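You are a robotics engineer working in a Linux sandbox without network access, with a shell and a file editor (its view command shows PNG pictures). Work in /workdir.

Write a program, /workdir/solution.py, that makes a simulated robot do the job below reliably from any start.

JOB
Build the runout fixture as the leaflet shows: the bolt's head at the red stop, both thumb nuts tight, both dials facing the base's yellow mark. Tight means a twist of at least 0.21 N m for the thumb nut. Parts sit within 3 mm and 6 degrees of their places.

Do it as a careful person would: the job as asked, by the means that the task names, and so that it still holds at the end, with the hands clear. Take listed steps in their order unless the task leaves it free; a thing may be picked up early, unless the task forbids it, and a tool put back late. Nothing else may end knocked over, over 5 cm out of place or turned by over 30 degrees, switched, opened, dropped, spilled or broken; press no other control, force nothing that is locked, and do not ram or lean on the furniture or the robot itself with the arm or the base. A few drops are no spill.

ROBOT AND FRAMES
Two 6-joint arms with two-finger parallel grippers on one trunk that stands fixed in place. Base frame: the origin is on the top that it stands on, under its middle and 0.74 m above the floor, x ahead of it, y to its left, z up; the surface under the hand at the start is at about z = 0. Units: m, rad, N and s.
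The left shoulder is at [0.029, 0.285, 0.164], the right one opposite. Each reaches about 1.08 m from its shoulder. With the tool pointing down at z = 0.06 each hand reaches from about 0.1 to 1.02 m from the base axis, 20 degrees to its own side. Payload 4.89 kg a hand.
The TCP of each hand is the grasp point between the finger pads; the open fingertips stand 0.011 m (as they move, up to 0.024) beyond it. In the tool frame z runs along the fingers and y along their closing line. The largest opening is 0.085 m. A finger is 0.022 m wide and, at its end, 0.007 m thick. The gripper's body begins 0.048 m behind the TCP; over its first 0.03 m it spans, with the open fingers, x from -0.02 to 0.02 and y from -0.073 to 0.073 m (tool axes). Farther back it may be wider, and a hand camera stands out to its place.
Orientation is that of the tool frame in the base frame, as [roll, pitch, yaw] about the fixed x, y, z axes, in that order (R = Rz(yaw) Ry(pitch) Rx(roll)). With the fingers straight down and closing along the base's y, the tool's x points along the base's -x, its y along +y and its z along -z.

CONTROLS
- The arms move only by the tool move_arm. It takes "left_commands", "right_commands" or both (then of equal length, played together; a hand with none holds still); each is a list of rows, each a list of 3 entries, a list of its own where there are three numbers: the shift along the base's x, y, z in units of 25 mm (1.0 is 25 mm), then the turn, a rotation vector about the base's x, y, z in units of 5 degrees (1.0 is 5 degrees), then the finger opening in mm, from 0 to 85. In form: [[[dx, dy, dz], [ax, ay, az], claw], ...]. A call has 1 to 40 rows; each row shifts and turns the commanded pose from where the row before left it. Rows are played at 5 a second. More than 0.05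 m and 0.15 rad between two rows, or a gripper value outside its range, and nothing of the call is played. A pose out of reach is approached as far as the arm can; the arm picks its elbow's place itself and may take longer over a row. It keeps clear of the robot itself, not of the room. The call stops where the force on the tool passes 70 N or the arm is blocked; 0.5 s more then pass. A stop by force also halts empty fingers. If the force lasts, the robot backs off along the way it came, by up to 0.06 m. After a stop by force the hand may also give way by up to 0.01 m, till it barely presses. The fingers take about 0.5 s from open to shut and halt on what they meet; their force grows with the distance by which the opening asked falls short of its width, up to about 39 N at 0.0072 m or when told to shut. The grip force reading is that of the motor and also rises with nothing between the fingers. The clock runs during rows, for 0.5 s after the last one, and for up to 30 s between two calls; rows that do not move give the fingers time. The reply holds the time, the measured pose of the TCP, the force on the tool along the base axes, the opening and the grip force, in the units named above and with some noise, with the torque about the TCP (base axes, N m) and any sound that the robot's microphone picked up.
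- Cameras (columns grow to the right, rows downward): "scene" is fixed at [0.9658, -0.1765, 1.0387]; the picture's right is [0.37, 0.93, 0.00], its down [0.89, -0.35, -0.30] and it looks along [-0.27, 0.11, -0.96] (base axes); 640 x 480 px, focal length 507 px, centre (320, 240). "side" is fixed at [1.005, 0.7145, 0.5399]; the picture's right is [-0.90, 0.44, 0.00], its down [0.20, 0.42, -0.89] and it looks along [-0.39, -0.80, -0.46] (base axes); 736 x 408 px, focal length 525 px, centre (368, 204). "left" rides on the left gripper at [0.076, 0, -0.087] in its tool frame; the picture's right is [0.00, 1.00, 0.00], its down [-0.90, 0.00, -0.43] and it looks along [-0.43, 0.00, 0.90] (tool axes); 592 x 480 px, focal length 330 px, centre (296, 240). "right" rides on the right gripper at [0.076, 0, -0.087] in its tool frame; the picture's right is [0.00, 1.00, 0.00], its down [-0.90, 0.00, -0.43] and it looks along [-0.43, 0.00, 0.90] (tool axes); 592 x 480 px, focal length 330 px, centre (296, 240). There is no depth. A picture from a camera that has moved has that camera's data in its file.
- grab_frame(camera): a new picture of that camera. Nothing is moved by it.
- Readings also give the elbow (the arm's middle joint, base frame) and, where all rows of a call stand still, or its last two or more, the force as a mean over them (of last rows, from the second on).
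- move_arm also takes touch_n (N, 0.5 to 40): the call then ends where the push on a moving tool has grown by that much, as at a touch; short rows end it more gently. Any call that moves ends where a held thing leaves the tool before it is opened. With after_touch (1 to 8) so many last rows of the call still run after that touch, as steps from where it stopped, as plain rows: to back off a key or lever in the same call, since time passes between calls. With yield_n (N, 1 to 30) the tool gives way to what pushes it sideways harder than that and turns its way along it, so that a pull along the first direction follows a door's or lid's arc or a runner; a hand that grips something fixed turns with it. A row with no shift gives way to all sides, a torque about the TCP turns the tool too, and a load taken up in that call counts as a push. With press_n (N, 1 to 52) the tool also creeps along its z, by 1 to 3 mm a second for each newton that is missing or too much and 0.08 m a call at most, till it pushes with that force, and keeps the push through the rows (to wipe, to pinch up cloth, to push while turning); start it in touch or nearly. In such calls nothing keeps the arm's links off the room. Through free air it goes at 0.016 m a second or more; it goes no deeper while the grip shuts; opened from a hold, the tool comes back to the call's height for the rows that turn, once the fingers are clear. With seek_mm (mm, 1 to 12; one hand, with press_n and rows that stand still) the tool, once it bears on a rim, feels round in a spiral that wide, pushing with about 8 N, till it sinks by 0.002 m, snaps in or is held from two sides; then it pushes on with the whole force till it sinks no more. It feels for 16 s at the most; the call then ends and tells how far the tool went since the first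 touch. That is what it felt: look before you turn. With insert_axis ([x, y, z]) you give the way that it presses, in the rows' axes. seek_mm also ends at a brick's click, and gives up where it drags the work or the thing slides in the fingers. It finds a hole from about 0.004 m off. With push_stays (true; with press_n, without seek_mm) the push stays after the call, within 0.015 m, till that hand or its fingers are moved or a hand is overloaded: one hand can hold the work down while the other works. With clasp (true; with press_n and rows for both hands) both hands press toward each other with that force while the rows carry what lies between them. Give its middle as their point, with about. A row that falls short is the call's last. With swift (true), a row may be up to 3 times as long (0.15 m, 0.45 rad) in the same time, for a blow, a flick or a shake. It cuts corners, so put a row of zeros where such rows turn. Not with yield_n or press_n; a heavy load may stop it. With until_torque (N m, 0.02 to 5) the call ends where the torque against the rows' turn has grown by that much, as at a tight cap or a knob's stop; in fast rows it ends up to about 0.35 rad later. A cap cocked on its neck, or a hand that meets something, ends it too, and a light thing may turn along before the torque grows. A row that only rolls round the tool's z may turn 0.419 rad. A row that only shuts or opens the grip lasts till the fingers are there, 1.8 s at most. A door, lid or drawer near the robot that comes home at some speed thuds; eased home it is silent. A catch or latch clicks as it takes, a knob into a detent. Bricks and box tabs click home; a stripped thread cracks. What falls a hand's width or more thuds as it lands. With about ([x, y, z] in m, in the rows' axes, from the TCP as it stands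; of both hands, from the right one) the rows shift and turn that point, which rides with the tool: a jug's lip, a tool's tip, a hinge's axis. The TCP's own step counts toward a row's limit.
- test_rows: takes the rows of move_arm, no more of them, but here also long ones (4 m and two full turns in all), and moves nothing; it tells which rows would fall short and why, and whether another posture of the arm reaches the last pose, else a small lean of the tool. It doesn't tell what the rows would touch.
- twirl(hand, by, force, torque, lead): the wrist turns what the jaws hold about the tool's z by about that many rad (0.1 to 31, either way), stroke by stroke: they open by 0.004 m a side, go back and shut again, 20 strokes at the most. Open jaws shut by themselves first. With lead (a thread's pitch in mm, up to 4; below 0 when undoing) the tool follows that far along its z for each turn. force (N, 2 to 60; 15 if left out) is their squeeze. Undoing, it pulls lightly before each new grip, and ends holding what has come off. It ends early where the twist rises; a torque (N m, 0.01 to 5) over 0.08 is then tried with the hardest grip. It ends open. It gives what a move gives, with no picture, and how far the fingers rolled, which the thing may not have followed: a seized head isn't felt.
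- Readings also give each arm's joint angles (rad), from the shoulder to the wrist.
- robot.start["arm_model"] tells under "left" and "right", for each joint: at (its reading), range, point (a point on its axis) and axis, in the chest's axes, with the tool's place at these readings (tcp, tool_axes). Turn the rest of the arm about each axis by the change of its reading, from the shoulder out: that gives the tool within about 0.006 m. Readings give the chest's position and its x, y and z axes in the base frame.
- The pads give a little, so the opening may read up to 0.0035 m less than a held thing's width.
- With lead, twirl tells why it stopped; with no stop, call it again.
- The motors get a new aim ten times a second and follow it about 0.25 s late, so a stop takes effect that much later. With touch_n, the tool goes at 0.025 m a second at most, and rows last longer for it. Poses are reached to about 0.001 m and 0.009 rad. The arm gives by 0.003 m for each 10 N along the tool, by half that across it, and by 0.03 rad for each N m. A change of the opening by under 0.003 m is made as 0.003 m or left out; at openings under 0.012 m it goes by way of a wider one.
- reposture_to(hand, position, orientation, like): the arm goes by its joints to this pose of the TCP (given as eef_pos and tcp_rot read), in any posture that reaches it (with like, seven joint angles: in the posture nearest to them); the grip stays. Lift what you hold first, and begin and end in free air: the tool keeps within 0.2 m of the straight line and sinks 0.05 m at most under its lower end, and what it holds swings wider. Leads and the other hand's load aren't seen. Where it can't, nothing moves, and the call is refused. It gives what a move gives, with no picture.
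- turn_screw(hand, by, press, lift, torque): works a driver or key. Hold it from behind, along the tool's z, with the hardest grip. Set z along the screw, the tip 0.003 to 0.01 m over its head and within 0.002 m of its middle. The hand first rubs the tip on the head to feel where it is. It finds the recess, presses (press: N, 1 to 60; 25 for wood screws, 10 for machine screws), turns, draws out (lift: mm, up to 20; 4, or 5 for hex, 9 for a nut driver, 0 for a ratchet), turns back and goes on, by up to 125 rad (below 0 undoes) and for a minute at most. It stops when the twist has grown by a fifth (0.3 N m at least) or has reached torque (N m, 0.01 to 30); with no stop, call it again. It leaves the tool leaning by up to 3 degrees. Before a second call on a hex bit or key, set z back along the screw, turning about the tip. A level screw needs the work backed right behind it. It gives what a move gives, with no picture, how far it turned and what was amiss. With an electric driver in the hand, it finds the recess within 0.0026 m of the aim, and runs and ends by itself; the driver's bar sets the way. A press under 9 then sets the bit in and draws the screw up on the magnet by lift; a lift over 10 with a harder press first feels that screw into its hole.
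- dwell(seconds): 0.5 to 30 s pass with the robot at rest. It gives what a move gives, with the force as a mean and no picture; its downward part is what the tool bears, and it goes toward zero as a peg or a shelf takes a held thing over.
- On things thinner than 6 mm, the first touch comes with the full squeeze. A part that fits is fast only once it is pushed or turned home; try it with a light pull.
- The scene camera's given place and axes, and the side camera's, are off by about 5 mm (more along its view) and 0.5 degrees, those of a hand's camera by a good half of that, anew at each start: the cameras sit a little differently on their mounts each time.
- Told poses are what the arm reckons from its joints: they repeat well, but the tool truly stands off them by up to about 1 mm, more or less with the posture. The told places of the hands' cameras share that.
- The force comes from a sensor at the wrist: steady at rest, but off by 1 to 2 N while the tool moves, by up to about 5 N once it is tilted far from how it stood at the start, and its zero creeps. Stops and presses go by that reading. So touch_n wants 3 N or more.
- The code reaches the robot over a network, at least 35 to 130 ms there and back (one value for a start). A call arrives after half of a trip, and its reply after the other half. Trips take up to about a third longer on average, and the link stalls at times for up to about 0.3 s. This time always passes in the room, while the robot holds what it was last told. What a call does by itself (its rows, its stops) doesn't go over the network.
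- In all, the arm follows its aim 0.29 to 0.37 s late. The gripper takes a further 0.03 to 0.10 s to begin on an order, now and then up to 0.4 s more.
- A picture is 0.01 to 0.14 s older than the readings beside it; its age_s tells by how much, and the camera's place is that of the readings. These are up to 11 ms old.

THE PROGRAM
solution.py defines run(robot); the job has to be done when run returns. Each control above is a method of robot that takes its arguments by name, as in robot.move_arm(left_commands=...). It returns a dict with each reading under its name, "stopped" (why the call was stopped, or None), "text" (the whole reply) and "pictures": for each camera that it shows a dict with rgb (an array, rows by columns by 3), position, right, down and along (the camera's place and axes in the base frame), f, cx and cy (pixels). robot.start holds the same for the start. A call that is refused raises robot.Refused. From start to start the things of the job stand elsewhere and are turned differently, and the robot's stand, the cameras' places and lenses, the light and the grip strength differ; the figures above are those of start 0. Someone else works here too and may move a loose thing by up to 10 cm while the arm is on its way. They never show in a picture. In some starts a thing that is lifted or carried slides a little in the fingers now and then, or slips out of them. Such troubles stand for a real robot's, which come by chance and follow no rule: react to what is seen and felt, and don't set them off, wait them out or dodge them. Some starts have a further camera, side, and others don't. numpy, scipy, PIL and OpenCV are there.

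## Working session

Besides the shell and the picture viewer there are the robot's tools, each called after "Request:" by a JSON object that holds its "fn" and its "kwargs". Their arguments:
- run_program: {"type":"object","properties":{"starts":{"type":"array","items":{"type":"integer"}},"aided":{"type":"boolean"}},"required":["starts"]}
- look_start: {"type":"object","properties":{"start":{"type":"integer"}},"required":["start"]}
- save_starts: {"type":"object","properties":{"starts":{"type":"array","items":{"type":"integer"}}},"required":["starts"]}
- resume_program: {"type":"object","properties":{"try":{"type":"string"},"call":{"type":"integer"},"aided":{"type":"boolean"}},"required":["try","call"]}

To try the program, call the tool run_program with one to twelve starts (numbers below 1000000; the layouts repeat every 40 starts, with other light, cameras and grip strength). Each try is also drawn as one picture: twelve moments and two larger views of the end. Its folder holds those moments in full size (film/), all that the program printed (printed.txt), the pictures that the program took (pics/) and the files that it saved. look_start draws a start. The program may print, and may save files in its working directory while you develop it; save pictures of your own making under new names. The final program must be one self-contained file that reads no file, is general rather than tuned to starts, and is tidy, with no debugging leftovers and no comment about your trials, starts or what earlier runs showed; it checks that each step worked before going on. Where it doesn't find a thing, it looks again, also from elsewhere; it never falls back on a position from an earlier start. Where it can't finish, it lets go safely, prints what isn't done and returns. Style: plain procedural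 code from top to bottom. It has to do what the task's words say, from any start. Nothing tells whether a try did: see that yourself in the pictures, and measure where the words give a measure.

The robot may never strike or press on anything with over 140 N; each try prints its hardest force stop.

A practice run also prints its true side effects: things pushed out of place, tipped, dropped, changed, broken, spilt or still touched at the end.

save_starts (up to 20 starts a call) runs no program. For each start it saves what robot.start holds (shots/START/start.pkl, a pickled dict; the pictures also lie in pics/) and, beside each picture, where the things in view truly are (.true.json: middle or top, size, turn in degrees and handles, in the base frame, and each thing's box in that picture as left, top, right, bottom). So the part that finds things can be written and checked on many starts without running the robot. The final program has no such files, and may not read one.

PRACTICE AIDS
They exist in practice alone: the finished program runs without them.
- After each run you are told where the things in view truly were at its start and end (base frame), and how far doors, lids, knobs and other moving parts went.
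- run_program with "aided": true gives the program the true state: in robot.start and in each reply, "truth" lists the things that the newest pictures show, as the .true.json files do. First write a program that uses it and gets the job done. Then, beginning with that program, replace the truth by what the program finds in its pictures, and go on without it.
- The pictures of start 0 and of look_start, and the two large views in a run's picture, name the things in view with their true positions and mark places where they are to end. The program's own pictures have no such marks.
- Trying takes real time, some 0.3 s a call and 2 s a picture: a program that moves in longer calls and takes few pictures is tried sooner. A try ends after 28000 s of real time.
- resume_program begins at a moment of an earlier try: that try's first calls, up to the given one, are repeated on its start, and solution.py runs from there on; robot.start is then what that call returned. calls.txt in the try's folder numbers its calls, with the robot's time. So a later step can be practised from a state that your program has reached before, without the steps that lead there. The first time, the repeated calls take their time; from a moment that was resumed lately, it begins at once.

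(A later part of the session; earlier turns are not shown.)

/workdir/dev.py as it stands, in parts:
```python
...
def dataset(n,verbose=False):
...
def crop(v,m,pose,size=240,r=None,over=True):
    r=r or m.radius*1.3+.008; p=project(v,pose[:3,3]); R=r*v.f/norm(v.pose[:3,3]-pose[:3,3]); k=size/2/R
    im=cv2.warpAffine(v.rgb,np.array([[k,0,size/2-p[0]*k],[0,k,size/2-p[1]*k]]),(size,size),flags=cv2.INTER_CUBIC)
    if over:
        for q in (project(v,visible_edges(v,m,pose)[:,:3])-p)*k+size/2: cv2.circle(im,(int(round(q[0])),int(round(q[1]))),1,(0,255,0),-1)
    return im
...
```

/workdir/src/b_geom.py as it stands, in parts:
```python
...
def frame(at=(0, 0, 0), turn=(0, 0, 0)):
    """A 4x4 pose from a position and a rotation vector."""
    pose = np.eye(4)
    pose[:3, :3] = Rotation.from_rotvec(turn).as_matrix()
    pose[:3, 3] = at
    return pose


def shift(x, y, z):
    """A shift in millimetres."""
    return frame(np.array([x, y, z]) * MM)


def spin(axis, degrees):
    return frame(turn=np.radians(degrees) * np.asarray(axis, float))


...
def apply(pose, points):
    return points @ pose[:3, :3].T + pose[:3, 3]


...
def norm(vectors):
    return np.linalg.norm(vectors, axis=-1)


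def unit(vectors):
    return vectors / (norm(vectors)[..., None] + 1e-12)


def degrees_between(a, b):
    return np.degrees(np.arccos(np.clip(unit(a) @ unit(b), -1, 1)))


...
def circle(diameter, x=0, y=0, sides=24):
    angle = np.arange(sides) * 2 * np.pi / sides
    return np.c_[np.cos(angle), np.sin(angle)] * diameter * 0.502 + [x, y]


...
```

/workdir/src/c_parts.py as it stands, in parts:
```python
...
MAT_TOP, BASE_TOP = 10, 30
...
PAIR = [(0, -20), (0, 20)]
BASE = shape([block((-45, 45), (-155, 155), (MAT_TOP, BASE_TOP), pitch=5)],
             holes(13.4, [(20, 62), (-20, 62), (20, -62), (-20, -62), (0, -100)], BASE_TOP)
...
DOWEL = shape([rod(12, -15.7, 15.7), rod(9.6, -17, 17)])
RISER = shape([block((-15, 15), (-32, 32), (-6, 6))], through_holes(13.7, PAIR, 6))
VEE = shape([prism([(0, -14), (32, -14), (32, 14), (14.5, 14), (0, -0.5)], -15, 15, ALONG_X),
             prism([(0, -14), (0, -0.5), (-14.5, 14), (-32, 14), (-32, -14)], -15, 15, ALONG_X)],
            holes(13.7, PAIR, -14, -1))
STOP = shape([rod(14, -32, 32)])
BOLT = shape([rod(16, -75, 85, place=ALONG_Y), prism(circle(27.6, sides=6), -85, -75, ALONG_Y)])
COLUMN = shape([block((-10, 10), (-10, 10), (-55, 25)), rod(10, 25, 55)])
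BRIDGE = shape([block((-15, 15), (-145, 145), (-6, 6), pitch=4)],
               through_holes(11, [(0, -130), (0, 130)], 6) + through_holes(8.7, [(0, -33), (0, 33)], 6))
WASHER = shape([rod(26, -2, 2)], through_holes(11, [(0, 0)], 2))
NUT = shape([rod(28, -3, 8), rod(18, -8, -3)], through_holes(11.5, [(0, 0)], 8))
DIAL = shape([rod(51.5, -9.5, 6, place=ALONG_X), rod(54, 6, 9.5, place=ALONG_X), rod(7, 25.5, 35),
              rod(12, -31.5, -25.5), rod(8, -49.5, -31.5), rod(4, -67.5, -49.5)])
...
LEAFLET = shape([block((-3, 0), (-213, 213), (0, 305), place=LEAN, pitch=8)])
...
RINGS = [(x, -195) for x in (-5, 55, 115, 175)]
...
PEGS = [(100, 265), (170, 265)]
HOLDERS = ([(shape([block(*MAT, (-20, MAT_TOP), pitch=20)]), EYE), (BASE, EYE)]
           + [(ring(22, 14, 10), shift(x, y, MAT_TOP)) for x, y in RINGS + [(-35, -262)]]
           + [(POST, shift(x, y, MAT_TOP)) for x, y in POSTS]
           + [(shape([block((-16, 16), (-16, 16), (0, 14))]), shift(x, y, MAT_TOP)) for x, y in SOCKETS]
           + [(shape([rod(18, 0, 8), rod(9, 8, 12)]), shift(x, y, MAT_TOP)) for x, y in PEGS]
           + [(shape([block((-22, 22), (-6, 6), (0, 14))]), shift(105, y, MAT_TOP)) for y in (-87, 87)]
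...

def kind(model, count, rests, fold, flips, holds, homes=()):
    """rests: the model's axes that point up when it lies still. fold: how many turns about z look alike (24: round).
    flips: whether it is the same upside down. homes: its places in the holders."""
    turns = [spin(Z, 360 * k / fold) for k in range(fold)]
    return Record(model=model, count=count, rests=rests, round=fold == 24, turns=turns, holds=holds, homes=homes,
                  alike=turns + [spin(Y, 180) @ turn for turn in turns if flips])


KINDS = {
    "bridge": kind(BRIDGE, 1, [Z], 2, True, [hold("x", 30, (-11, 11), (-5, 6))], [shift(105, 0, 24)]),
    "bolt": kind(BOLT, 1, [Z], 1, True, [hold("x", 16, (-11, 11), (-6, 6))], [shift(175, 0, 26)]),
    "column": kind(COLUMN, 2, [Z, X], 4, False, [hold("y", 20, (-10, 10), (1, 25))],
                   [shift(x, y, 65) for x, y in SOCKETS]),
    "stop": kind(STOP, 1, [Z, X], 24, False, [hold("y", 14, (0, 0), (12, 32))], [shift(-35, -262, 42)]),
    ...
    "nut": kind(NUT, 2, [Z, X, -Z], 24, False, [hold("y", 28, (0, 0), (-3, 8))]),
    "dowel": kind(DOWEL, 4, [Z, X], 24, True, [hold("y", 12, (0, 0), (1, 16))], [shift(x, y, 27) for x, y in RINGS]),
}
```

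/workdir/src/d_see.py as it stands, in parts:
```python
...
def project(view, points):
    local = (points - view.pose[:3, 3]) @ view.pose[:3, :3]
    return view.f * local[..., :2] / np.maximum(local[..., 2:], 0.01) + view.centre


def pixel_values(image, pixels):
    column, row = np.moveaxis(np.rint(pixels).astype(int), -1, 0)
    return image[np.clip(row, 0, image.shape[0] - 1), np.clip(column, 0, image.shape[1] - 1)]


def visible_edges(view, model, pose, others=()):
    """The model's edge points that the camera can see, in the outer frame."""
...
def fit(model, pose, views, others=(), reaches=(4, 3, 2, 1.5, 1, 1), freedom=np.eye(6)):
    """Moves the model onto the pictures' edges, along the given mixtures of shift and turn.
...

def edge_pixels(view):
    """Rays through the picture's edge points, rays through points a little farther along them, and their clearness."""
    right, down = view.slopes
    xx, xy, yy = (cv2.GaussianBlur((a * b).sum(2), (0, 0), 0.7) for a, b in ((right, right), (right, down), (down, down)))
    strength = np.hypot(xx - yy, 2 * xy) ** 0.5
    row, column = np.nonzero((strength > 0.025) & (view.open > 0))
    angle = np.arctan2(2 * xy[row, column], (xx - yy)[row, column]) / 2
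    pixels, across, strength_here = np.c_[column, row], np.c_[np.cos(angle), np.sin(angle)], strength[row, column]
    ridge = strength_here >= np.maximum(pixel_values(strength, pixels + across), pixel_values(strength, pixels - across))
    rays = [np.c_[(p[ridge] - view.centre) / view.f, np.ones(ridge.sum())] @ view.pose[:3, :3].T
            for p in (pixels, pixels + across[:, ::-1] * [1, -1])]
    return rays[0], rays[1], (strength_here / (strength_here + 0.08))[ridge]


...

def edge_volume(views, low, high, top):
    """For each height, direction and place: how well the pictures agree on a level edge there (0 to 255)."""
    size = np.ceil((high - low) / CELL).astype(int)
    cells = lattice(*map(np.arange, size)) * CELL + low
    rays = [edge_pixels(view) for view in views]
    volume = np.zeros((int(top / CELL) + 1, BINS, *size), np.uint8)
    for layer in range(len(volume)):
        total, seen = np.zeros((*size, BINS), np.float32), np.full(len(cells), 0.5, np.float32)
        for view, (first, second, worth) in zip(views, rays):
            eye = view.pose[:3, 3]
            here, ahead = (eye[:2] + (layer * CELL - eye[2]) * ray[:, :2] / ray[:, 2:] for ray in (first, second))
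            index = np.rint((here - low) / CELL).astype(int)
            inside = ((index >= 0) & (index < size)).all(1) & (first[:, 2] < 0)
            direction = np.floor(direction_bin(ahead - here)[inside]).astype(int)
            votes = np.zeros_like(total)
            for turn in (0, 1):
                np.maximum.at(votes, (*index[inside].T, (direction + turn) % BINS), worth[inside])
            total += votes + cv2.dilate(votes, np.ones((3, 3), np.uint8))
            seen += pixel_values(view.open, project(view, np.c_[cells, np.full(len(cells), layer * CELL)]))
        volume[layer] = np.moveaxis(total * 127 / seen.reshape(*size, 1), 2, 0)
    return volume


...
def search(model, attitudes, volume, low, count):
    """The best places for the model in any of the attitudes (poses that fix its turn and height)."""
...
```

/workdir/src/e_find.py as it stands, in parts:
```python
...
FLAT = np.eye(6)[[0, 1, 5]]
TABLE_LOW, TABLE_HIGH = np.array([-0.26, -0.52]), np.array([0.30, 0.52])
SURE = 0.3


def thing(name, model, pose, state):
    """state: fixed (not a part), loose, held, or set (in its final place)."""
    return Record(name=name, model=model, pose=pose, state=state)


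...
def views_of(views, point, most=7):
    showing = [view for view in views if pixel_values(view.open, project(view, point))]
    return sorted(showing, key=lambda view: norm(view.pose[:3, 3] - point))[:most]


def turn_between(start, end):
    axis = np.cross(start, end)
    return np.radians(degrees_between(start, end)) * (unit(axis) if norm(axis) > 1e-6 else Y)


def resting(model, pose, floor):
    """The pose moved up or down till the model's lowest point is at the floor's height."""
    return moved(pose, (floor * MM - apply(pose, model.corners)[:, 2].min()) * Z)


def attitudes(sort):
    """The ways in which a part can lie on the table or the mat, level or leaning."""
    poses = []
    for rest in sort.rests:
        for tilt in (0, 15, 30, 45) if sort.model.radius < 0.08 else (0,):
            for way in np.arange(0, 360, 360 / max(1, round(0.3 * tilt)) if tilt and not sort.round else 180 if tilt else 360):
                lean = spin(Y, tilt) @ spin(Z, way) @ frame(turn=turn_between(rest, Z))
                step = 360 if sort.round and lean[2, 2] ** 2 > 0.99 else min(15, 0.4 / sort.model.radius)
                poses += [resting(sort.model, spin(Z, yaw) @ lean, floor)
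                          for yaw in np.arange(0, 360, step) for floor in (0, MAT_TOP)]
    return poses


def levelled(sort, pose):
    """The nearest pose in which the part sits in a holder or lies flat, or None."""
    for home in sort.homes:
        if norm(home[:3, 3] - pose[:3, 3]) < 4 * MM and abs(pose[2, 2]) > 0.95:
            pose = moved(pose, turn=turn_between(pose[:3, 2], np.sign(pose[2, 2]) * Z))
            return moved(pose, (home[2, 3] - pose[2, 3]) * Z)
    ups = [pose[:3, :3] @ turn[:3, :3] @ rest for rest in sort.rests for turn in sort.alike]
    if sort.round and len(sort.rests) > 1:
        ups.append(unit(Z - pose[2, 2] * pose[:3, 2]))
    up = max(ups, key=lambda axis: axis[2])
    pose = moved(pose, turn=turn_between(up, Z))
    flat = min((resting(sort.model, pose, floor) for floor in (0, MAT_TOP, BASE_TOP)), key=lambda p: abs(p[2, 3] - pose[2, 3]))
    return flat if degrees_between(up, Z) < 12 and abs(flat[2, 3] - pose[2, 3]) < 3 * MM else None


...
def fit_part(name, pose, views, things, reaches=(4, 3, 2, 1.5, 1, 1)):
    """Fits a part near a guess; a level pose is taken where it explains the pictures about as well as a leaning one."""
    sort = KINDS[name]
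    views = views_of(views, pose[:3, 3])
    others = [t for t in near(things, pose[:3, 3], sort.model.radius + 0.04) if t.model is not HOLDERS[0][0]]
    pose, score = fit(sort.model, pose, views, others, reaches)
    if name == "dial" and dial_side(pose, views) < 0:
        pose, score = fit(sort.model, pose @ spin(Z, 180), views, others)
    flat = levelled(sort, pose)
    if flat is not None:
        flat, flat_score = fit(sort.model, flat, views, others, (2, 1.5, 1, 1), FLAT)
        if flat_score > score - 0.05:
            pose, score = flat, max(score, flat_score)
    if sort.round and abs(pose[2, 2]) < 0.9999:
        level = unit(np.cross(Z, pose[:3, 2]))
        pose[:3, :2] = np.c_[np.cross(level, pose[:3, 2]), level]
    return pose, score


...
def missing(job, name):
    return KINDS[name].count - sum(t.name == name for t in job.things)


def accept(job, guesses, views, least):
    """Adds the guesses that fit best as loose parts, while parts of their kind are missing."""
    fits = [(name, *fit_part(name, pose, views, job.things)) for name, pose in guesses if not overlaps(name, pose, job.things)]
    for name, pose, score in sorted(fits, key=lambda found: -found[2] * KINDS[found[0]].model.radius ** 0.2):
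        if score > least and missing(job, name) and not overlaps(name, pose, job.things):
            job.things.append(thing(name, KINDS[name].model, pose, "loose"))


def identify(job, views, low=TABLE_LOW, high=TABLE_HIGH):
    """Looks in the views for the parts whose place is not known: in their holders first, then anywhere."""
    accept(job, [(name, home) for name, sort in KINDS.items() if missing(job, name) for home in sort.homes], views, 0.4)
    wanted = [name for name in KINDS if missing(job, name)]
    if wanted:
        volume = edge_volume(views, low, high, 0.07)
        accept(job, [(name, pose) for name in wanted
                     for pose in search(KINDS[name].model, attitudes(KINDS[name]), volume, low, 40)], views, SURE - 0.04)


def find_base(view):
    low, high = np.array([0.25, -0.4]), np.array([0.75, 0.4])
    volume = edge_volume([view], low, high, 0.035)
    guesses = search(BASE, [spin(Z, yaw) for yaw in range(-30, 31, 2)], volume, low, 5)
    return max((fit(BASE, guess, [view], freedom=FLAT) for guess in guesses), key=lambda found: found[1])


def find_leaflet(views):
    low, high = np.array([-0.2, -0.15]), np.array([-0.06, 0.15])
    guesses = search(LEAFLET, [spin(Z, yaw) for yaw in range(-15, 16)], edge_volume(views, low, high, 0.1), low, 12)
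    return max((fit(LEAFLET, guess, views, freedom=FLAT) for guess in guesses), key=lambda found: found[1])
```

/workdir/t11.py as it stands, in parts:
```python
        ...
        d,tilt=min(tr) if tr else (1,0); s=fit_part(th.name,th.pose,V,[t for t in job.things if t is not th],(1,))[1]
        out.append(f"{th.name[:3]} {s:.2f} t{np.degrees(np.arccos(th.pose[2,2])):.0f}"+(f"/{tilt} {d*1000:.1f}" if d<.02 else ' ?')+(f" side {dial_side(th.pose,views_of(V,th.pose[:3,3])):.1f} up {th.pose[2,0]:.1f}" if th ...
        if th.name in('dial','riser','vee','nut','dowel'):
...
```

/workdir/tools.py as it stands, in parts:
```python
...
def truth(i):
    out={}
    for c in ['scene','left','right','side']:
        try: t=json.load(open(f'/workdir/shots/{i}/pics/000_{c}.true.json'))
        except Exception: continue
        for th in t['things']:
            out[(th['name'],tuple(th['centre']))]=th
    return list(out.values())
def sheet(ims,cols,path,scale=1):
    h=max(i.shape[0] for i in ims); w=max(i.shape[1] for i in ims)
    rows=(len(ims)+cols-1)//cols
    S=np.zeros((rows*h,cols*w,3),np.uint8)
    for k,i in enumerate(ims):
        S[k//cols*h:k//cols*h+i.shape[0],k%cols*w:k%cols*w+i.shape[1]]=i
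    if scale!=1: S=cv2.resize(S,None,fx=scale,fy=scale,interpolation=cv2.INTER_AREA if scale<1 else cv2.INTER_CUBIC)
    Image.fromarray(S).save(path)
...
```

View /workdir/tmp/a.png

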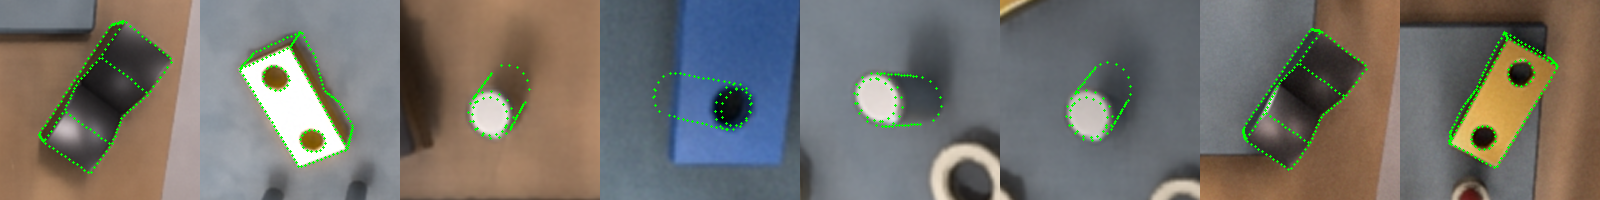

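```bash
cd /workdir && python3 - <<'EOF'
import re
def sub(f,a,b,cnt=1):
    s=open(f).read(); assert a in s,(f,a); open(f,'w').write(s.replace(a,b,cnt))
d='src/d_see.py'; e='src/e_find.py'; c='src/c_parts.py'
sub(d,'''def edge_pixels(view):
    """Rays through the picture's edge points, rays through points a little farther along them, and their clearness."""
''','''def edge_pixels(view, known):
    """Rays through the picture's edge points that the known things do not explain, rays through points a little
    farther along those edges, and their clearness."""
    explained = 1 - view.open
    for other in known:
        column, row = np.rint(project(view, visible_edges(view, other.model, other.pose)[:, :3])).astype(int).T
        explained[row, column] = 1
        if other.model is LEAFLET:
            cv2.fillConvexPoly(explained, cv2.convexHull(np.int32(project(view, apply(other.pose, LEAFLET.corners)))), 1)
    explained = cv2.dilate(explained, np.ones((5, 5), np.uint8))
''')
sub(d,"(view.open > 0))","(explained == 0))")
sub(d,"def edge_volume(views, low, high, top):","def edge_volume(views, low, high, top, known=()):")
sub(d,"edge_pixels(view) for","edge_pixels(view, known) for")
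sub(c,"(MAT_TOP, BASE_TOP), pitch=5)","(MAT_TOP, BASE_TOP))")
sub(c,"(-6, 6), pitch=4)","(-6, 6))")
sub(c,"(-20, MAT_TOP), pitch=20)","(0, MAT_TOP))")
sub(c,"def kind(model, count, rests,","def kind(model, count, sure, rests,")
sub(c,'''"""rests: the model's axes that point up when it lies still. fold: how many turns about z look alike (24: round).
    flips: whether it is the same upside down. homes: its places in the holders."""''','''"""sure: the least score of a true fit. rests: the model's axes that point up when it lies still. fold: how many
    turns about z look alike (24: round). flips: whether it is the same upside down. homes: its places in holders."""''')
sub(c,'''return Record(model=model, count=count, rests=rests, round=fold == 24, turns=turns, holds=holds, homes=homes,
                  alike=''','''return Record(model=model, count=count, sure=sure, rests=rests, round=fold == 24, turns=turns, holds=holds,
                  homes=homes, alike=''')
for k,v in dict(BRIDGE=.4,BOLT=.3,COLUMN=.3,STOP=.35,WASHER=.38,DIAL=.26,RISER=.4,VEE=.33,NUT=.36,DOWEL=.27).items():
    s=open(c).read(); open(c,'w').write(re.sub(r'kind\(%s, (\d), '%k,r'kind(%s, \1, %s, '%(k,v),s))
sub(e,"def attitudes(sort):","def attitudes(sort, tilts):")
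sub(e,"for tilt in (0, 15, 30, 45) if sort.model.radius < 0.08 else (0,):","for tilt in tilts if sort.model.radius < 0.08 else (0,):")
sub(e,"degrees_between(up, Z) < 12","degrees_between(up, Z) < 20")
sub(e,"others, (2, 1.5, 1, 1), FLAT)","others, reaches, FLAT)")
sub(e,"SURE = 0.3\n","")
sub(e,"def accept(job, guesses, views, least):","def accept(job, guesses, views, surer):")
sub(e,"-found[2] * KINDS[found[0]].model.radius ** 0.2","KINDS[found[0]].sure - found[2]")
sub(e,"score > least and","score > KINDS[name].sure + surer and")
s=open(e).read(); a=s.index("    accept(job, [(name, home)"); b=s.index("def find_base")
s=s[:a]+'''    accept(job, [(name, home) for name, sort in KINDS.items() if missing(job, name) for home in sort.homes], views, 0.06)
    for tilts, surer in ((0,), 0.08), ((0, 15, 30, 45), 0):
        wanted = [name for name in KINDS if missing(job, name)]
        if wanted:
            volume = edge_volume(views, low, high, 0.07, [t for t in job.things if t.state != "held"])
            accept(job, [(name, pose) for name in wanted for pose in
                         search(KINDS[name].model, attitudes(KINDS[name], tilts), volume, low, 30)], views, surer)


'''+s[b:]
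open(e,'w').write(s)
sub('t11.py',"np.arccos(th.pose[2,2])","np.arccos(np.clip(th.pose[2,2],-1,1))")
sub('t11.py',"        out.append(","        if th.name in('dial','riser','vee','nut','dowel') or d>.0015 or s<.36: out.append(")
EOF
(python3 t11.py 1 3 40 42 44 45 > tmp/o1.txt &  python3 t11.py 46 47 48 49 51 54 > tmp/o2.txt; wait); cat tmp/o1.txt tmp/o2.txt
```

```text
1 leaflet [-80. -14.] 0.51 2.9 30.6 missing []
   dia 0.46 t90/90 16.5 side 1.6 up -1.0 | dia 0.31 t79 ? side 0.5 up -0.7 | ris 0.58 t0/0 0.2 | ris 0.57 t0/0 0.4 | vee 0.47 t0/0 1.2 | vee 0.47 t0/0 0.6 | nut 0.59 t0 ? | nut 0.59 t11 ? | dow 0.48 t0/0 1.2 | dow 0.45 t0/0 1.1 | dow 0.43 t0/0 0.6 | dow 0.35 t90/90 2.6
3 leaflet [-79.  -2.] 0.45 3.0 16.7 missing []
   dia 0.44 t90 ? side 2.1 up 1.0 | dia 0.42 t90/90 16.2 side 2.5 up 1.0 | ris 0.65 t0/0 0.8 | ris 0.57 t0/0 1.2 | vee 0.48 t0/0 1.2 | vee 0.44 t95/9 2.6 | nut 0.60 t0 ? | nut 0.57 t90 ? | dow 0.53 t0/0 0.2 | dow 0.47 t0/0 1.1 | dow 0.45 t0/0 1.0 | dow 0.44 t0/0 0.6
40 leaflet [-98.   5.] 0.51 3.1 26.2 missing []
   dia 0.43 t90 ? side 2.4 up 1.0 | dia 0.35 t101/102 18.3 side 1.4 up 1.0 | ris 0.67 t0/0 0.5 | ris 0.64 t12/12 0.5 | vee 0.57 t90/90 0.7 | vee 0.51 t0/0 0.5 | nut 0.61 t0 ? | nut 0.55 t0 ? | dow 0.54 t0/0 0.6 | dow 0.54 t0/0 0.6 | dow 0.51 t0/0 0.4 | dow 0.36 t90/90 1.8
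42 leaflet [-90.   2.] 0.47 2.9 27.2 missing []
   dia 0.38 t89 ? side 3.2 up -1.0 | dia 0.33 t90/90 16.6 side 1.3 up 1.0 | ris 0.63 t0/0 0.3 | ris 0.57 t14/14 0.8 | vee 0.57 t90/90 0.7 | vee 0.47 t0/0 0.6 | nut 0.54 t0 ? | nut 0.52 t0 ? | dow 0.46 t0/0 0.2 | dow 0.47 t0/0 0.3 | dow 0.46 t0/0 0.2 | dow 0.33 t90/90 0.4
44 leaflet [-100.   12.] 0.52 3.1 40.0 missing []
   dia 0.42 t90/90 13.1 side 1.9 up 1.0 | dia 0.48 t68 ? side 2.3 up -0.9 | ris 0.59 t0/0 0.5 | ris 0.58 t0/0 0.9 | vee 0.48 t0/0 1.4 | vee 0.39 t95/9 3.0 | nut 0.63 t0 ? | nut 0.61 t37 ? | dow 0.48 t0/0 0.6 | dow 0.46 t0/0 0.6 | dow 0.46 t0/0 0.5 | dow 0.40 t0/0 0.3
45 leaflet [-78.  11.] 0.51 3.1 27.7 missing ['vee']
   sto 0.62 t0/0 1.7 | dia 0.43 t90/90 16.5 side 2.3 up 1.0 | dia 0.43 t90 ? side 2.6 up 1.0 | ris 0.62 t0/0 1.5 | ris 0.53 t0/0 2.2 | vee 0.49 t14/13 2.1 | nut 0.60 t0 ? | nut 0.60 t0 ? | dow 0.51 t0/0 1.6 | dow 0.51 t0/0 1.5 | dow 0.50 t0/0 1.1 | dow 0.49 t0/0 1.1
46 leaflet [-101.  -24.] 0.46 3.1 25.2 missing []
   dia 0.42 t90 ? side 4.9 up 1.0 | dia 0.41 t104/102 15.6 side 2.2 up 1.0 | ris 0.60 t0/0 0.1 | ris 0.60 t0/0 0.2 | vee 0.46 t0/0 0.3 | vee 0.45 t0/0 0.4 | nut 0.59 t0 ? | nut 0.54 t49 ? | dow 0.46 t0/0 0.4 | dow 0.46 t0/0 0.2 | dow 0.47 t0/0 0.3 | dow 0.44 t0/0 0.3
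47 leaflet [-84. -49.] 0.48 3.0 31.8 missing ['vee']
   dia 0.51 t90 ? side 3.1 up -1.0 | dia 0.46 t90/90 16.8 side 5.2 up 1.0 | ris 0.61 t0/0 1.1 | ris 0.61 t0/0 0.7 | vee 0.50 t0/0 1.2 | nut 0.61 t0 ? | nut 0.62 t0 ? | dow 0.53 t0/0 1.5 | dow 0.49 t0/0 1.2 | dow 0.48 t0/0 0.9 | dow 0.45 t0/0 1.0
48 leaflet [-96.  -6.] 0.52 3.0 25.5 missing []
   dia 0.48 t90 ? side 4.3 up -1.0 | dia 0.40 t101/102 16.0 side -0.2 up 1.0 | ris 0.62 t0/0 0.6 | ris 0.58 t17/17 1.6 | vee 0.58 t90/90 1.0 | vee 0.50 t0/0 0.5 | nut 0.59 t0 ? | nut 0.58 t43 ? | dow 0.56 t0/0 0.5 | dow 0.53 t0/0 0.3 | dow 0.50 t0/0 0.2 | dow 0.45 t0/0 0.4
49 leaflet [-88.  33.] 0.51 3.3 18.7 missing []
   dia 0.46 t90 ? side 2.9 up -1.0 | dia 0.44 t90/90 15.5 side 2.9 up -1.0 | ris 0.61 t0/0 0.3 | ris 0.56 t0/0 0.6 | vee 0.51 t0/0 0.2 | vee 0.47 t0/0 0.5 | nut 0.58 t0 ? | nut 0.59 t0 ? | dow 0.47 t0/0 0.8 | dow 0.50 t0/0 0.5 | dow 0.48 t0/0 0.2 | dow 0.49 t0/0 0.3
51 leaflet [-79.  10.] 0.48 3.2 29.6 missing ['vee']
   dia 0.40 t103/104 16.4 side 0.9 up 1.0 | dia 0.37 t90 ? side 0.9 up -1.0 | ris 0.62 t0/0 1.1 | ris 0.57 t0/0 0.9 | vee 0.45 t10/10 2.1 | nut 0.59 t0 ? | nut 0.59 t0 ? | dow 0.46 t0/0 1.0 | dow 0.45 t0/0 0.8 | dow 0.43 t0/0 1.0 | dow 0.41 t0/0 1.0
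54 leaflet [-93.  13.] 0.35 3.1 23.0 missing ['washer']
   dia 0.44 t90/90 17.1 side 4.8 up -1.0 | dia 0.35 t81/75 16.3 side 1.6 up -1.0 | ris 0.58 t0/0 0.5 | ris 0.58 t0/0 1.0 | vee 0.48 t0/0 0.7 | vee 0.46 t0/0 0.7 | nut 0.59 t0 ? | nut 0.56 t0 ? | dow 0.49 t0/0 0.5 | dow 0.47 t0/0 0.3 | dow 0.42 t0/0 0.2 | dow 0.39 t0/0 0.3
```

```bash
cd /workdir && cat > t12.py <<'EOF'
exec(open('dev.py').read())
np.set_printoptions(suppress=True,linewidth=200,precision=3)
ims=[]
for n in (3,44,45,47,51):
    V,B=dataset(n); V=[v for v in V if v.tag!='low']
    job=Record(things=[thing('holder',m,p,'fixed') for m,p in HOLDERS])
    T=tools.truth(n%40); b=np.array([x['centre'] for x in T if 'bolt' in x['name']][0])-[.175,0,.026]
    x=max([x for x in T if 'vee' in x['name']],key=lambda x:x['tilt']); c=np.array(x['centre'])-b
    low=c[:2]-.04; vol=edge_volume(V,low,low+.08,.07,job.things)
    C=search(VEE,attitudes(KINDS['vee'],(0,15,30,45)),vol,low,8)
    F=[fit_part('vee',q@spin(Y,a),V,job.things) for q in C for a in(0,90,180,270)]; F.sort(key=lambda f:-f[1])
    print(n,c,x['tilt'],len(views_of(V,c,99)),[(round(s,2),int(degrees_between(p[:3,2],Z)),round(norm(p[:3,3]-c)*1000,1)) for p,s in F[:6]],[(int(degrees_between(p[:3,2],Z)),round(norm(p[:3,3]-c)*1000,1)) for p in C[:3]])
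    vs=views_of(V,c); row=[crop(v,VEE,F[0][0],230,over=k<2) for k,v in enumerate(vs)]; ims+=row+[row[0]*0]*(7-len(row))
tools.sheet(ims,7,'tmp/a.png')
EOF
python3 t12.py 2>&1 | sed 's/np.float64//g'
```

```text
3 [-0.103 -0.28   0.02 ] 9 5 [((0.32), 12, (5.2)), ((0.32), 75, (5.6)), ((0.32), 167, (5.2)), ((0.31), 89, (6.0)), ((0.26), 66, (31.4)), ((0.26), 109, (31.4))] [(74, (28.5)), (74, (7.3)), (89, (30.7))]
44 [ 0.104 -0.391  0.019] 9 6 [((0.49), 8, (1.2)), ((0.43), 94, (1.1)), ((0.41), 85, (1.2)), ((0.4), 171, (1.2)), ((0.23), 90, (28.7)), ((0.22), 90, (29.0))] [(89, (4.7)), (89, (31.5)), (89, (41.6))]
45 [ 0.234 -0.337  0.02 ] 30 6 [((0.39), 6, (1.5)), ((0.35), 175, (2.4)), ((0.33), 72, (25.8)), ((0.32), 107, (23.0)), ((0.3), 89, (5.2)), ((0.29), 86, (1.1))] [(89, (34.3)), (89, (34.9)), (89, (47.4))]
47 [-0.096 -0.319  0.02 ] 29 6 [((0.23), 78, (31.9)), ((0.22), 101, (31.0)), ((0.22), 89, (27.7)), ((0.22), 102, (32.9)), ((0.21), 91, (30.9)), ((0.21), 90, (28.2))] [(89, (26.8)), (89, (40.5)), (89, (27.8))]
51 [0.231 0.008 0.019] 26 5 [((0.25), 105, (34.1)), ((0.25), 74, (32.7)), ((0.25), 124, (8.0)), ((0.24), 160, (14.6)), ((0.24), 146, (7.7)), ((0.24), 32, (7.3))] [(89, (30.3)), (89, (29.9)), (89, (36.0))]
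```

View /workdir/tmp/a.png

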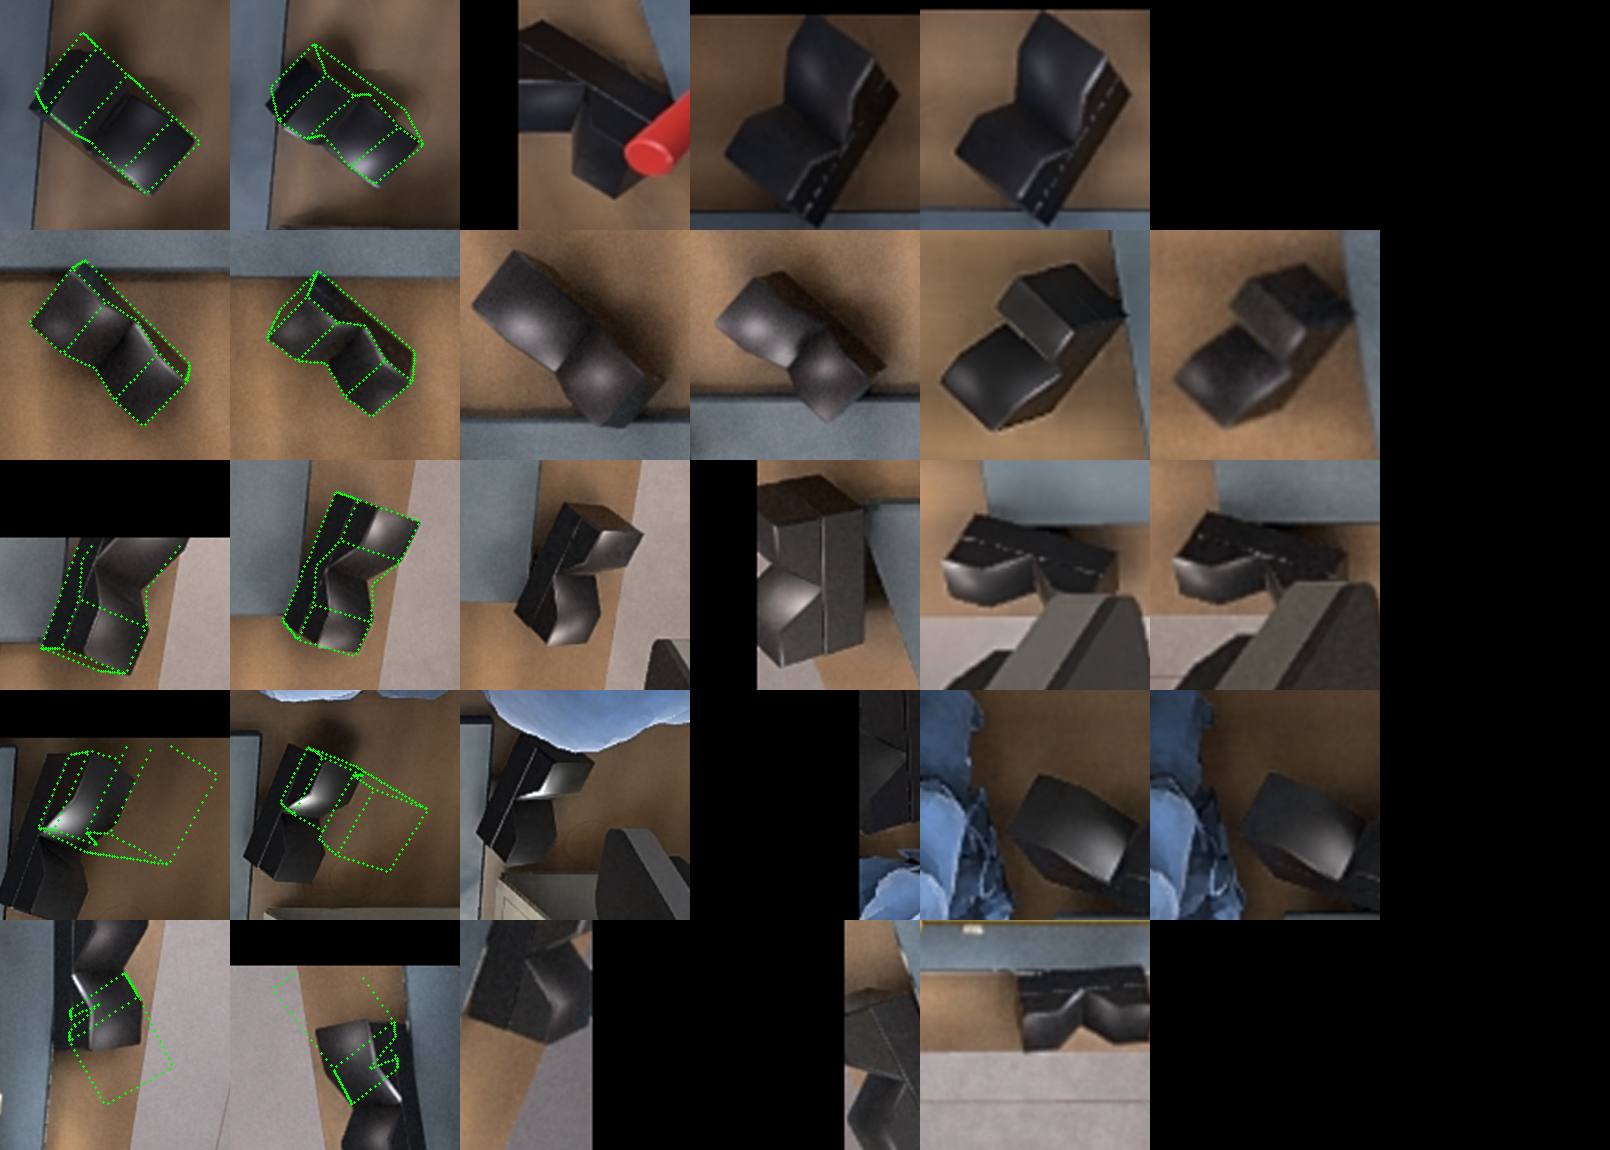

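```bash
cd /workdir && cat > ed.py <<'EOF'
def sub(f,a,b,cnt=1):
    f='/workdir/src/'+f if '/' not in f else f
    s=open(f).read(); assert a in s,(f,a); open(f,'w').write(s.replace(a,b,cnt))
def between(f,a,b,new):
    f='/workdir/src/'+f if '/' not in f else f
    s=open(f).read(); i=s.index(a); j=s.index(b,i+1) if b else len(s); open(f,'w').write(s[:i]+new+s[j:])
EOF
python3 - <<'EOF'
from ed import *
c='c_parts.py'; e='e_find.py'
sub(c,"STOP = shape","VEE.edges = VEE.edges[(abs(VEE.edges[:, 3]) < 0.9) | (abs(VEE.edges[:, 1]) > MM)]\nVEE.edges[(abs(VEE.edges[:, 3]) > 0.9) & (abs(VEE.edges[:, 1]) < 20 * MM), 12] = 1\nSTOP = shape")
between(e,"def attitudes","def levelled",'''def attitudes(sort, rest, tilts):
    """The ways in which a part can lie on the table or the mat with that axis up, level or leaning."""
    poses = []
    for tilt in tilts if sort.model.radius < 0.08 else (0,):
        ways = 1 if not tilt else 2 if sort.round else round(0.4 * tilt)
        for way in range(ways):
            lean = spin(Y, tilt) @ spin(Z, 360 * way / ways) @ frame(turn=turn_between(rest, Z))
            step = 360 if sort.round and lean[2, 2] ** 2 > 0.99 else min(15, 0.4 / sort.model.radius)
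            poses += [resting(sort.model, spin(Z, yaw) @ lean, floor) for yaw in np.arange(0, 360, step) for floor in (0, MAT_TOP)]
    return poses


''')
sub(e,'''[(name, pose) for name in wanted for pose in
                         search(KINDS[name].model, attitudes(KINDS[name], tilts), volume, low, 30)]''','''[(name, pose) for name in wanted for rest in KINDS[name].rests for pose in
                         search(KINDS[name].model, attitudes(KINDS[name], rest, tilts), volume, low, 16)]''')
sub(e,'''    if name == "dial" and dial_side''','''    if score > sort.sure - 0.08 and name in LOOK_ALIKE:
        pose, score = max([(pose, score)] + [fit(sort.model, pose @ other, views, others, reaches) for other in LOOK_ALIKE[name]],
                          key=lambda found: found[1])
    if name == "dial" and dial_side''')
sub(c,'''shift(x, y, 27) for x, y in RINGS]),
}
''','''shift(x, y, 27) for x, y in RINGS]),
}
LOOK_ALIKE = {"vee": [spin(Y, turn) for turn in (90, 180, 270)], "nut": [spin(Y, 180), spin(Y, 180) @ shift(0, 0, -5)]}
''')
EOF
(python3 t11.py 1 3 40 42 44 45 > tmp/o1.txt &  python3 t11.py 46 47 48 49 51 54 > tmp/o2.txt; wait); cat tmp/o1.txt tmp/o2.txt | sed 's/| dow 0.[45][^|]*//g; s/| ris 0.[56][^|]*//g'
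```

```text
1 leaflet [-80. -14.] 0.51 2.8 34.7 missing []
   dia 0.46 t90/90 16.5 side 1.6 up -1.0 | dia 0.40 t71 ? side 0.5 up -0.6 | vee 0.53 t0/0 0.6 | vee 0.54 t0/0 1.1 | nut 0.59 t0 ? | nut 0.59 t11 ? | dow 0.35 t90/90 2.6
3 leaflet [-79.  -2.] 0.45 2.9 19.2 missing []
   dia 0.42 t90/90 16.2 side 2.6 up 1.0 | dia 0.44 t90 ? side 2.1 up 1.0 | vee 0.55 t0/0 1.2 | vee 0.55 t9/9 1.2 | nut 0.60 t0 ? | nut 0.57 t90 ? 
40 leaflet [-98.   5.] 0.51 3.3 31.7 missing []
   dia 0.43 t90 ? side 2.4 up 1.0 | dia 0.35 t101/102 18.3 side 1.4 up 1.0 | vee 0.63 t90/90 2.9 | vee 0.58 t0/0 0.4 | nut 0.61 t0 ? | nut 0.55 t0 ? | dow 0.36 t90/90 1.8
42 leaflet [-90.   2.] 0.47 3.1 32.9 missing []
   dia 0.38 t89 ? side 3.2 up -1.0 | dia 0.33 t90/90 16.6 side 1.3 up 1.0 | vee 0.57 t90/90 0.7 | vee 0.55 t0/0 0.6 | nut 0.54 t0 ? | nut 0.52 t0 ? | dow 0.33 t90/90 0.4
44 leaflet [-100.   12.] 0.52 3.5 46.3 missing []
   dia 0.42 t90/90 13.1 side 1.9 up 1.0 | dia 0.49 t68 ? side 2.3 up -0.9 | vee 0.54 t0/0 1.4 | vee 0.55 t9/9 1.2 | nut 0.63 t0 ? | nut 0.61 t36 ? 
45 leaflet [-78.  11.] 0.51 3.2 35.9 missing []
   sto 0.62 t0/0 1.7 | dia 0.43 t90/90 16.5 side 2.3 up 1.0 | dia 0.44 t90 ? side 2.6 up 1.0 | vee 0.44 t7/30 1.6 | vee 0.54 t14/13 2.2 | nut 0.60 t0 ? | nut 0.60 t0 ? 
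46 leaflet [-101.  -24.] 0.46 2.9 26.9 missing []
   dia 0.42 t90 ? side 4.9 up 1.0 | dia 0.41 t104/102 15.6 side 2.2 up 1.0 | vee 0.53 t0/0 0.3 | vee 0.50 t0/0 0.5 | nut 0.59 t0 ? | nut 0.54 t49 ? 
47 leaflet [-84. -49.] 0.48 3.0 35.6 missing []
   dia 0.50 t90 ? side 3.1 up -1.0 | dia 0.46 t90/90 16.8 side 5.2 up 1.0 | vee 0.57 t0/0 1.2 | vee 0.52 t26/29 1.9 | nut 0.61 t0 ? | nut 0.62 t0 ? 
48 leaflet [-96.  -6.] 0.52 3.2 30.6 missing []
   dia 0.48 t90 ? side 4.3 up -1.0 | dia 0.40 t101/102 16.0 side -0.2 up 1.0 | vee 0.56 t0/0 0.5 | vee 0.58 t90/90 1.0 | nut 0.59 t0 ? | nut 0.58 t43 ? 
49 leaflet [-88.  33.] 0.51 3.2 23.3 missing []
   dia 0.46 t90 ? side 2.9 up -1.0 | dia 0.44 t90/90 15.5 side 2.9 up -1.0 | vee 0.57 t0/0 0.2 | vee 0.54 t0/0 0.5 | nut 0.58 t0 ? | nut 0.59 t0 ? 
51 leaflet [-79.  10.] 0.48 3.4 42.8 missing []
   dia 0.42 t90 ? side -0.8 up 1.0 | dia 0.40 t103/104 16.4 side 0.9 up 1.0 | vee 0.50 t9/10 2.3 | vee 0.55 t25/26 1.2 | nut 0.59 t0 ? | nut 0.59 t0 ? 
54 leaflet [-93.  13.] 0.35 3.2 27.6 missing ['washer']
   dia 0.45 t90/90 17.1 side 4.8 up -1.0 | dia 0.35 t81/75 16.3 side 1.6 up -1.0 | vee 0.53 t0/0 0.7 | vee 0.53 t0/0 0.7 | nut 0.59 t0 ? | nut 0.56 t0 ? | dow 0.39 t0/0 0.3
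```

```bash
cd /workdir && python3 - <<'EOF'
from ed import *
c='c_parts.py'; e='e_find.py'
between(c,"LOOK_ALIKE =",None,'''LOOK_ALIKE = {"vee": [spin(Y, turn) for turn in (-20, 20, 90, 180, 270)],
              "nut": [spin(Y, 180), spin(Y, 180) @ shift(0, 0, -5)],
              "dial": [spin(X, turn) for turn in range(6, 360, 6)] + [spin(a, turn) for a in (Y, Z) for turn in (-12, 12)]}


''')
between(e,'''    if score > sort.sure - 0.08''','''    if name == "dial" and dial_side''','''    for _ in range(2 if score > sort.sure - 0.08 and name in LOOK_ALIKE else 0):
        rivals = sorted((pose @ other for other in LOOK_ALIKE[name]), key=lambda p: -fit(sort.model, p, views, (), (2,))[1])
        pose, score = max([(pose, score)] + [fit(sort.model, rival, views, others, reaches) for rival in rivals[:5]],
                          key=lambda found: found[1])
''')
EOF
cat > t13.py <<'EOF'
exec(open('dev.py').read())
np.set_printoptions(suppress=True,linewidth=200,precision=3)
ims=[]
for n in map(int,sys.argv[2:]):
    V,B=dataset(n); V=[v for v in V if v.tag!='low']
    job=Record(things=[thing('holder',m,p,'fixed') for m,p in HOLDERS]+[thing('leaflet',LEAFLET,find_leaflet(V)[0],'fixed')]); t=time.time()
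    identify(job,V); print(n,round(time.time()-t)); pickle.dump([(t.name,t.pose) for t in job.things if t.name!='holder'],open(f'tmp/things{n}.pkl','wb'))
    for th in job.things:
        if th.name!='dial': continue
        pose=th.pose; disc = np.vstack([circle(diameter, sides=60) for diameter in range(4, 44, 2)]) * MM; o=[]
        for view in views_of(V,pose[:3,3]):
            facing = unit(view.pose[:3, 3] - pose[:3, 3]) @ pose[:3, 0]
            pixels = project(view, apply(pose, np.c_[np.full(len(disc), np.sign(facing) * 9.5 * MM), disc]))
            if abs(facing) > 0.4 and pixel_values(view.open, pixels).mean() > 0.9:
                slope = np.hypot(*(norm(pixel_values(s, pixels)) for s in view.slopes)); c=pixel_values(cv2.GaussianBlur(view.rgb.astype('f4'),(0,0),.8),pixels); red=(c[:,0]-c[:,1])/(c.mean(1)+25)
                o.append(f"{np.percentile(slope,80):.3f}/{np.percentile(red,99.5)-np.median(red):.2f}/{np.median(c):.0f}")
        print('  ',round(pose[2,0],1),' '.join(o))
        vs=sorted(views_of(V,th.pose[:3,3]),key=lambda v:norm(project(v,th.pose[:3,3])-[296,150]))
        ims+=[crop(vs[0],DIAL,pose,260,.075)]
tools.sheet(ims,6,sys.argv[1])
EOF
(python3 t13.py tmp/a1.png 1 3 40 42 44 45 > tmp/o1.txt &  python3 t13.py tmp/a2.png 46 47 48 49 51 54 > tmp/o2.txt; wait); cat tmp/o1.txt tmp/o2.txt; python3 -c "
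import tools,numpy as np
from PIL import Image
tools.sheet([np.array(Image.open(f'tmp/a{i}.png')) for i in(1,2)],1,'tmp/a.png')"
```

```text
1 53
   -1.0 0.011/0.01/165 0.014/0.01/132
   -0.6 0.020/0.01/78 0.022/0.02/67
3 35
   1.0 0.082/0.17/242 0.111/0.11/212 0.111/0.12/240
   1.0 0.005/0.07/242 0.070/0.14/216 0.108/0.11/226 0.084/0.11/245 0.077/0.09/253
40 50
   1.0 0.067/0.09/218 0.083/0.07/253 0.092/0.09/231
   1.0 0.058/0.09/254 0.087/0.08/237
42 49
   -1.0 0.014/0.01/78 0.012/0.01/114 0.013/0.01/106 0.010/0.01/135
   1.0 0.037/0.13/241 0.060/0.09/219 0.060/0.08/202
44 77
   1.0 0.109/0.16/254 0.137/0.14/236 0.157/0.13/209
   -0.9 0.009/0.01/80 0.010/0.01/70 0.012/0.01/50
45 52
   1.0 0.023/0.08/254 0.075/0.11/252 0.066/0.08/252 0.076/0.11/233 0.076/0.08/251
   1.0 0.094/0.18/254 0.117/0.13/218 0.111/0.13/239
46 48
   1.0 0.072/0.20/225 0.101/0.12/221 0.109/0.10/224 0.108/0.08/212 0.126/0.06/210 0.066/0.08/235 0.028/0.04/254
   0.9 0.096/0.15/226 0.118/0.11/215 0.067/0.07/235 0.023/0.04/254
47 52
   -1.0 0.013/0.01/77 0.014/0.01/67 0.010/0.01/169 0.009/0.01/143
   1.0 0.115/0.16/209 0.136/0.25/196 0.133/0.16/210 0.124/0.13/212 0.131/0.10/216 0.077/0.04/252
48 43
   -1.0 0.008/0.01/101 0.007/0.01/109 0.008/0.01/155 0.009/0.03/113 0.009/0.01/141
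   -0.9 0.048/0.14/254 0.038/0.06/254 0.028/0.05/232 0.015/0.03/247
49 34
   -1.0 0.017/0.01/104 0.012/0.01/119 0.013/0.01/94 0.013/0.01/100 0.014/0.01/117
   -1.0 0.011/0.01/117 0.017/0.01/66 0.014/0.01/91 0.013/0.01/97
51 37
   -1.0 0.025/0.13/240 0.054/0.10/253 0.034/0.16/254 0.058/0.14/253 0.009/0.03/254 0.010/0.06/254
   0.9 0.062/0.15/253 0.044/0.08/254
54 35
   -1.0 0.010/0.01/150 0.011/0.01/132 0.013/0.01/121 0.013/0.01/175 0.015/0.02/158 0.011/0.01/194
   -0.9 0.018/0.02/78 0.017/0.01/96 0.014/0.01/97 0.017/0.01/95 0.020/0.01/95
```

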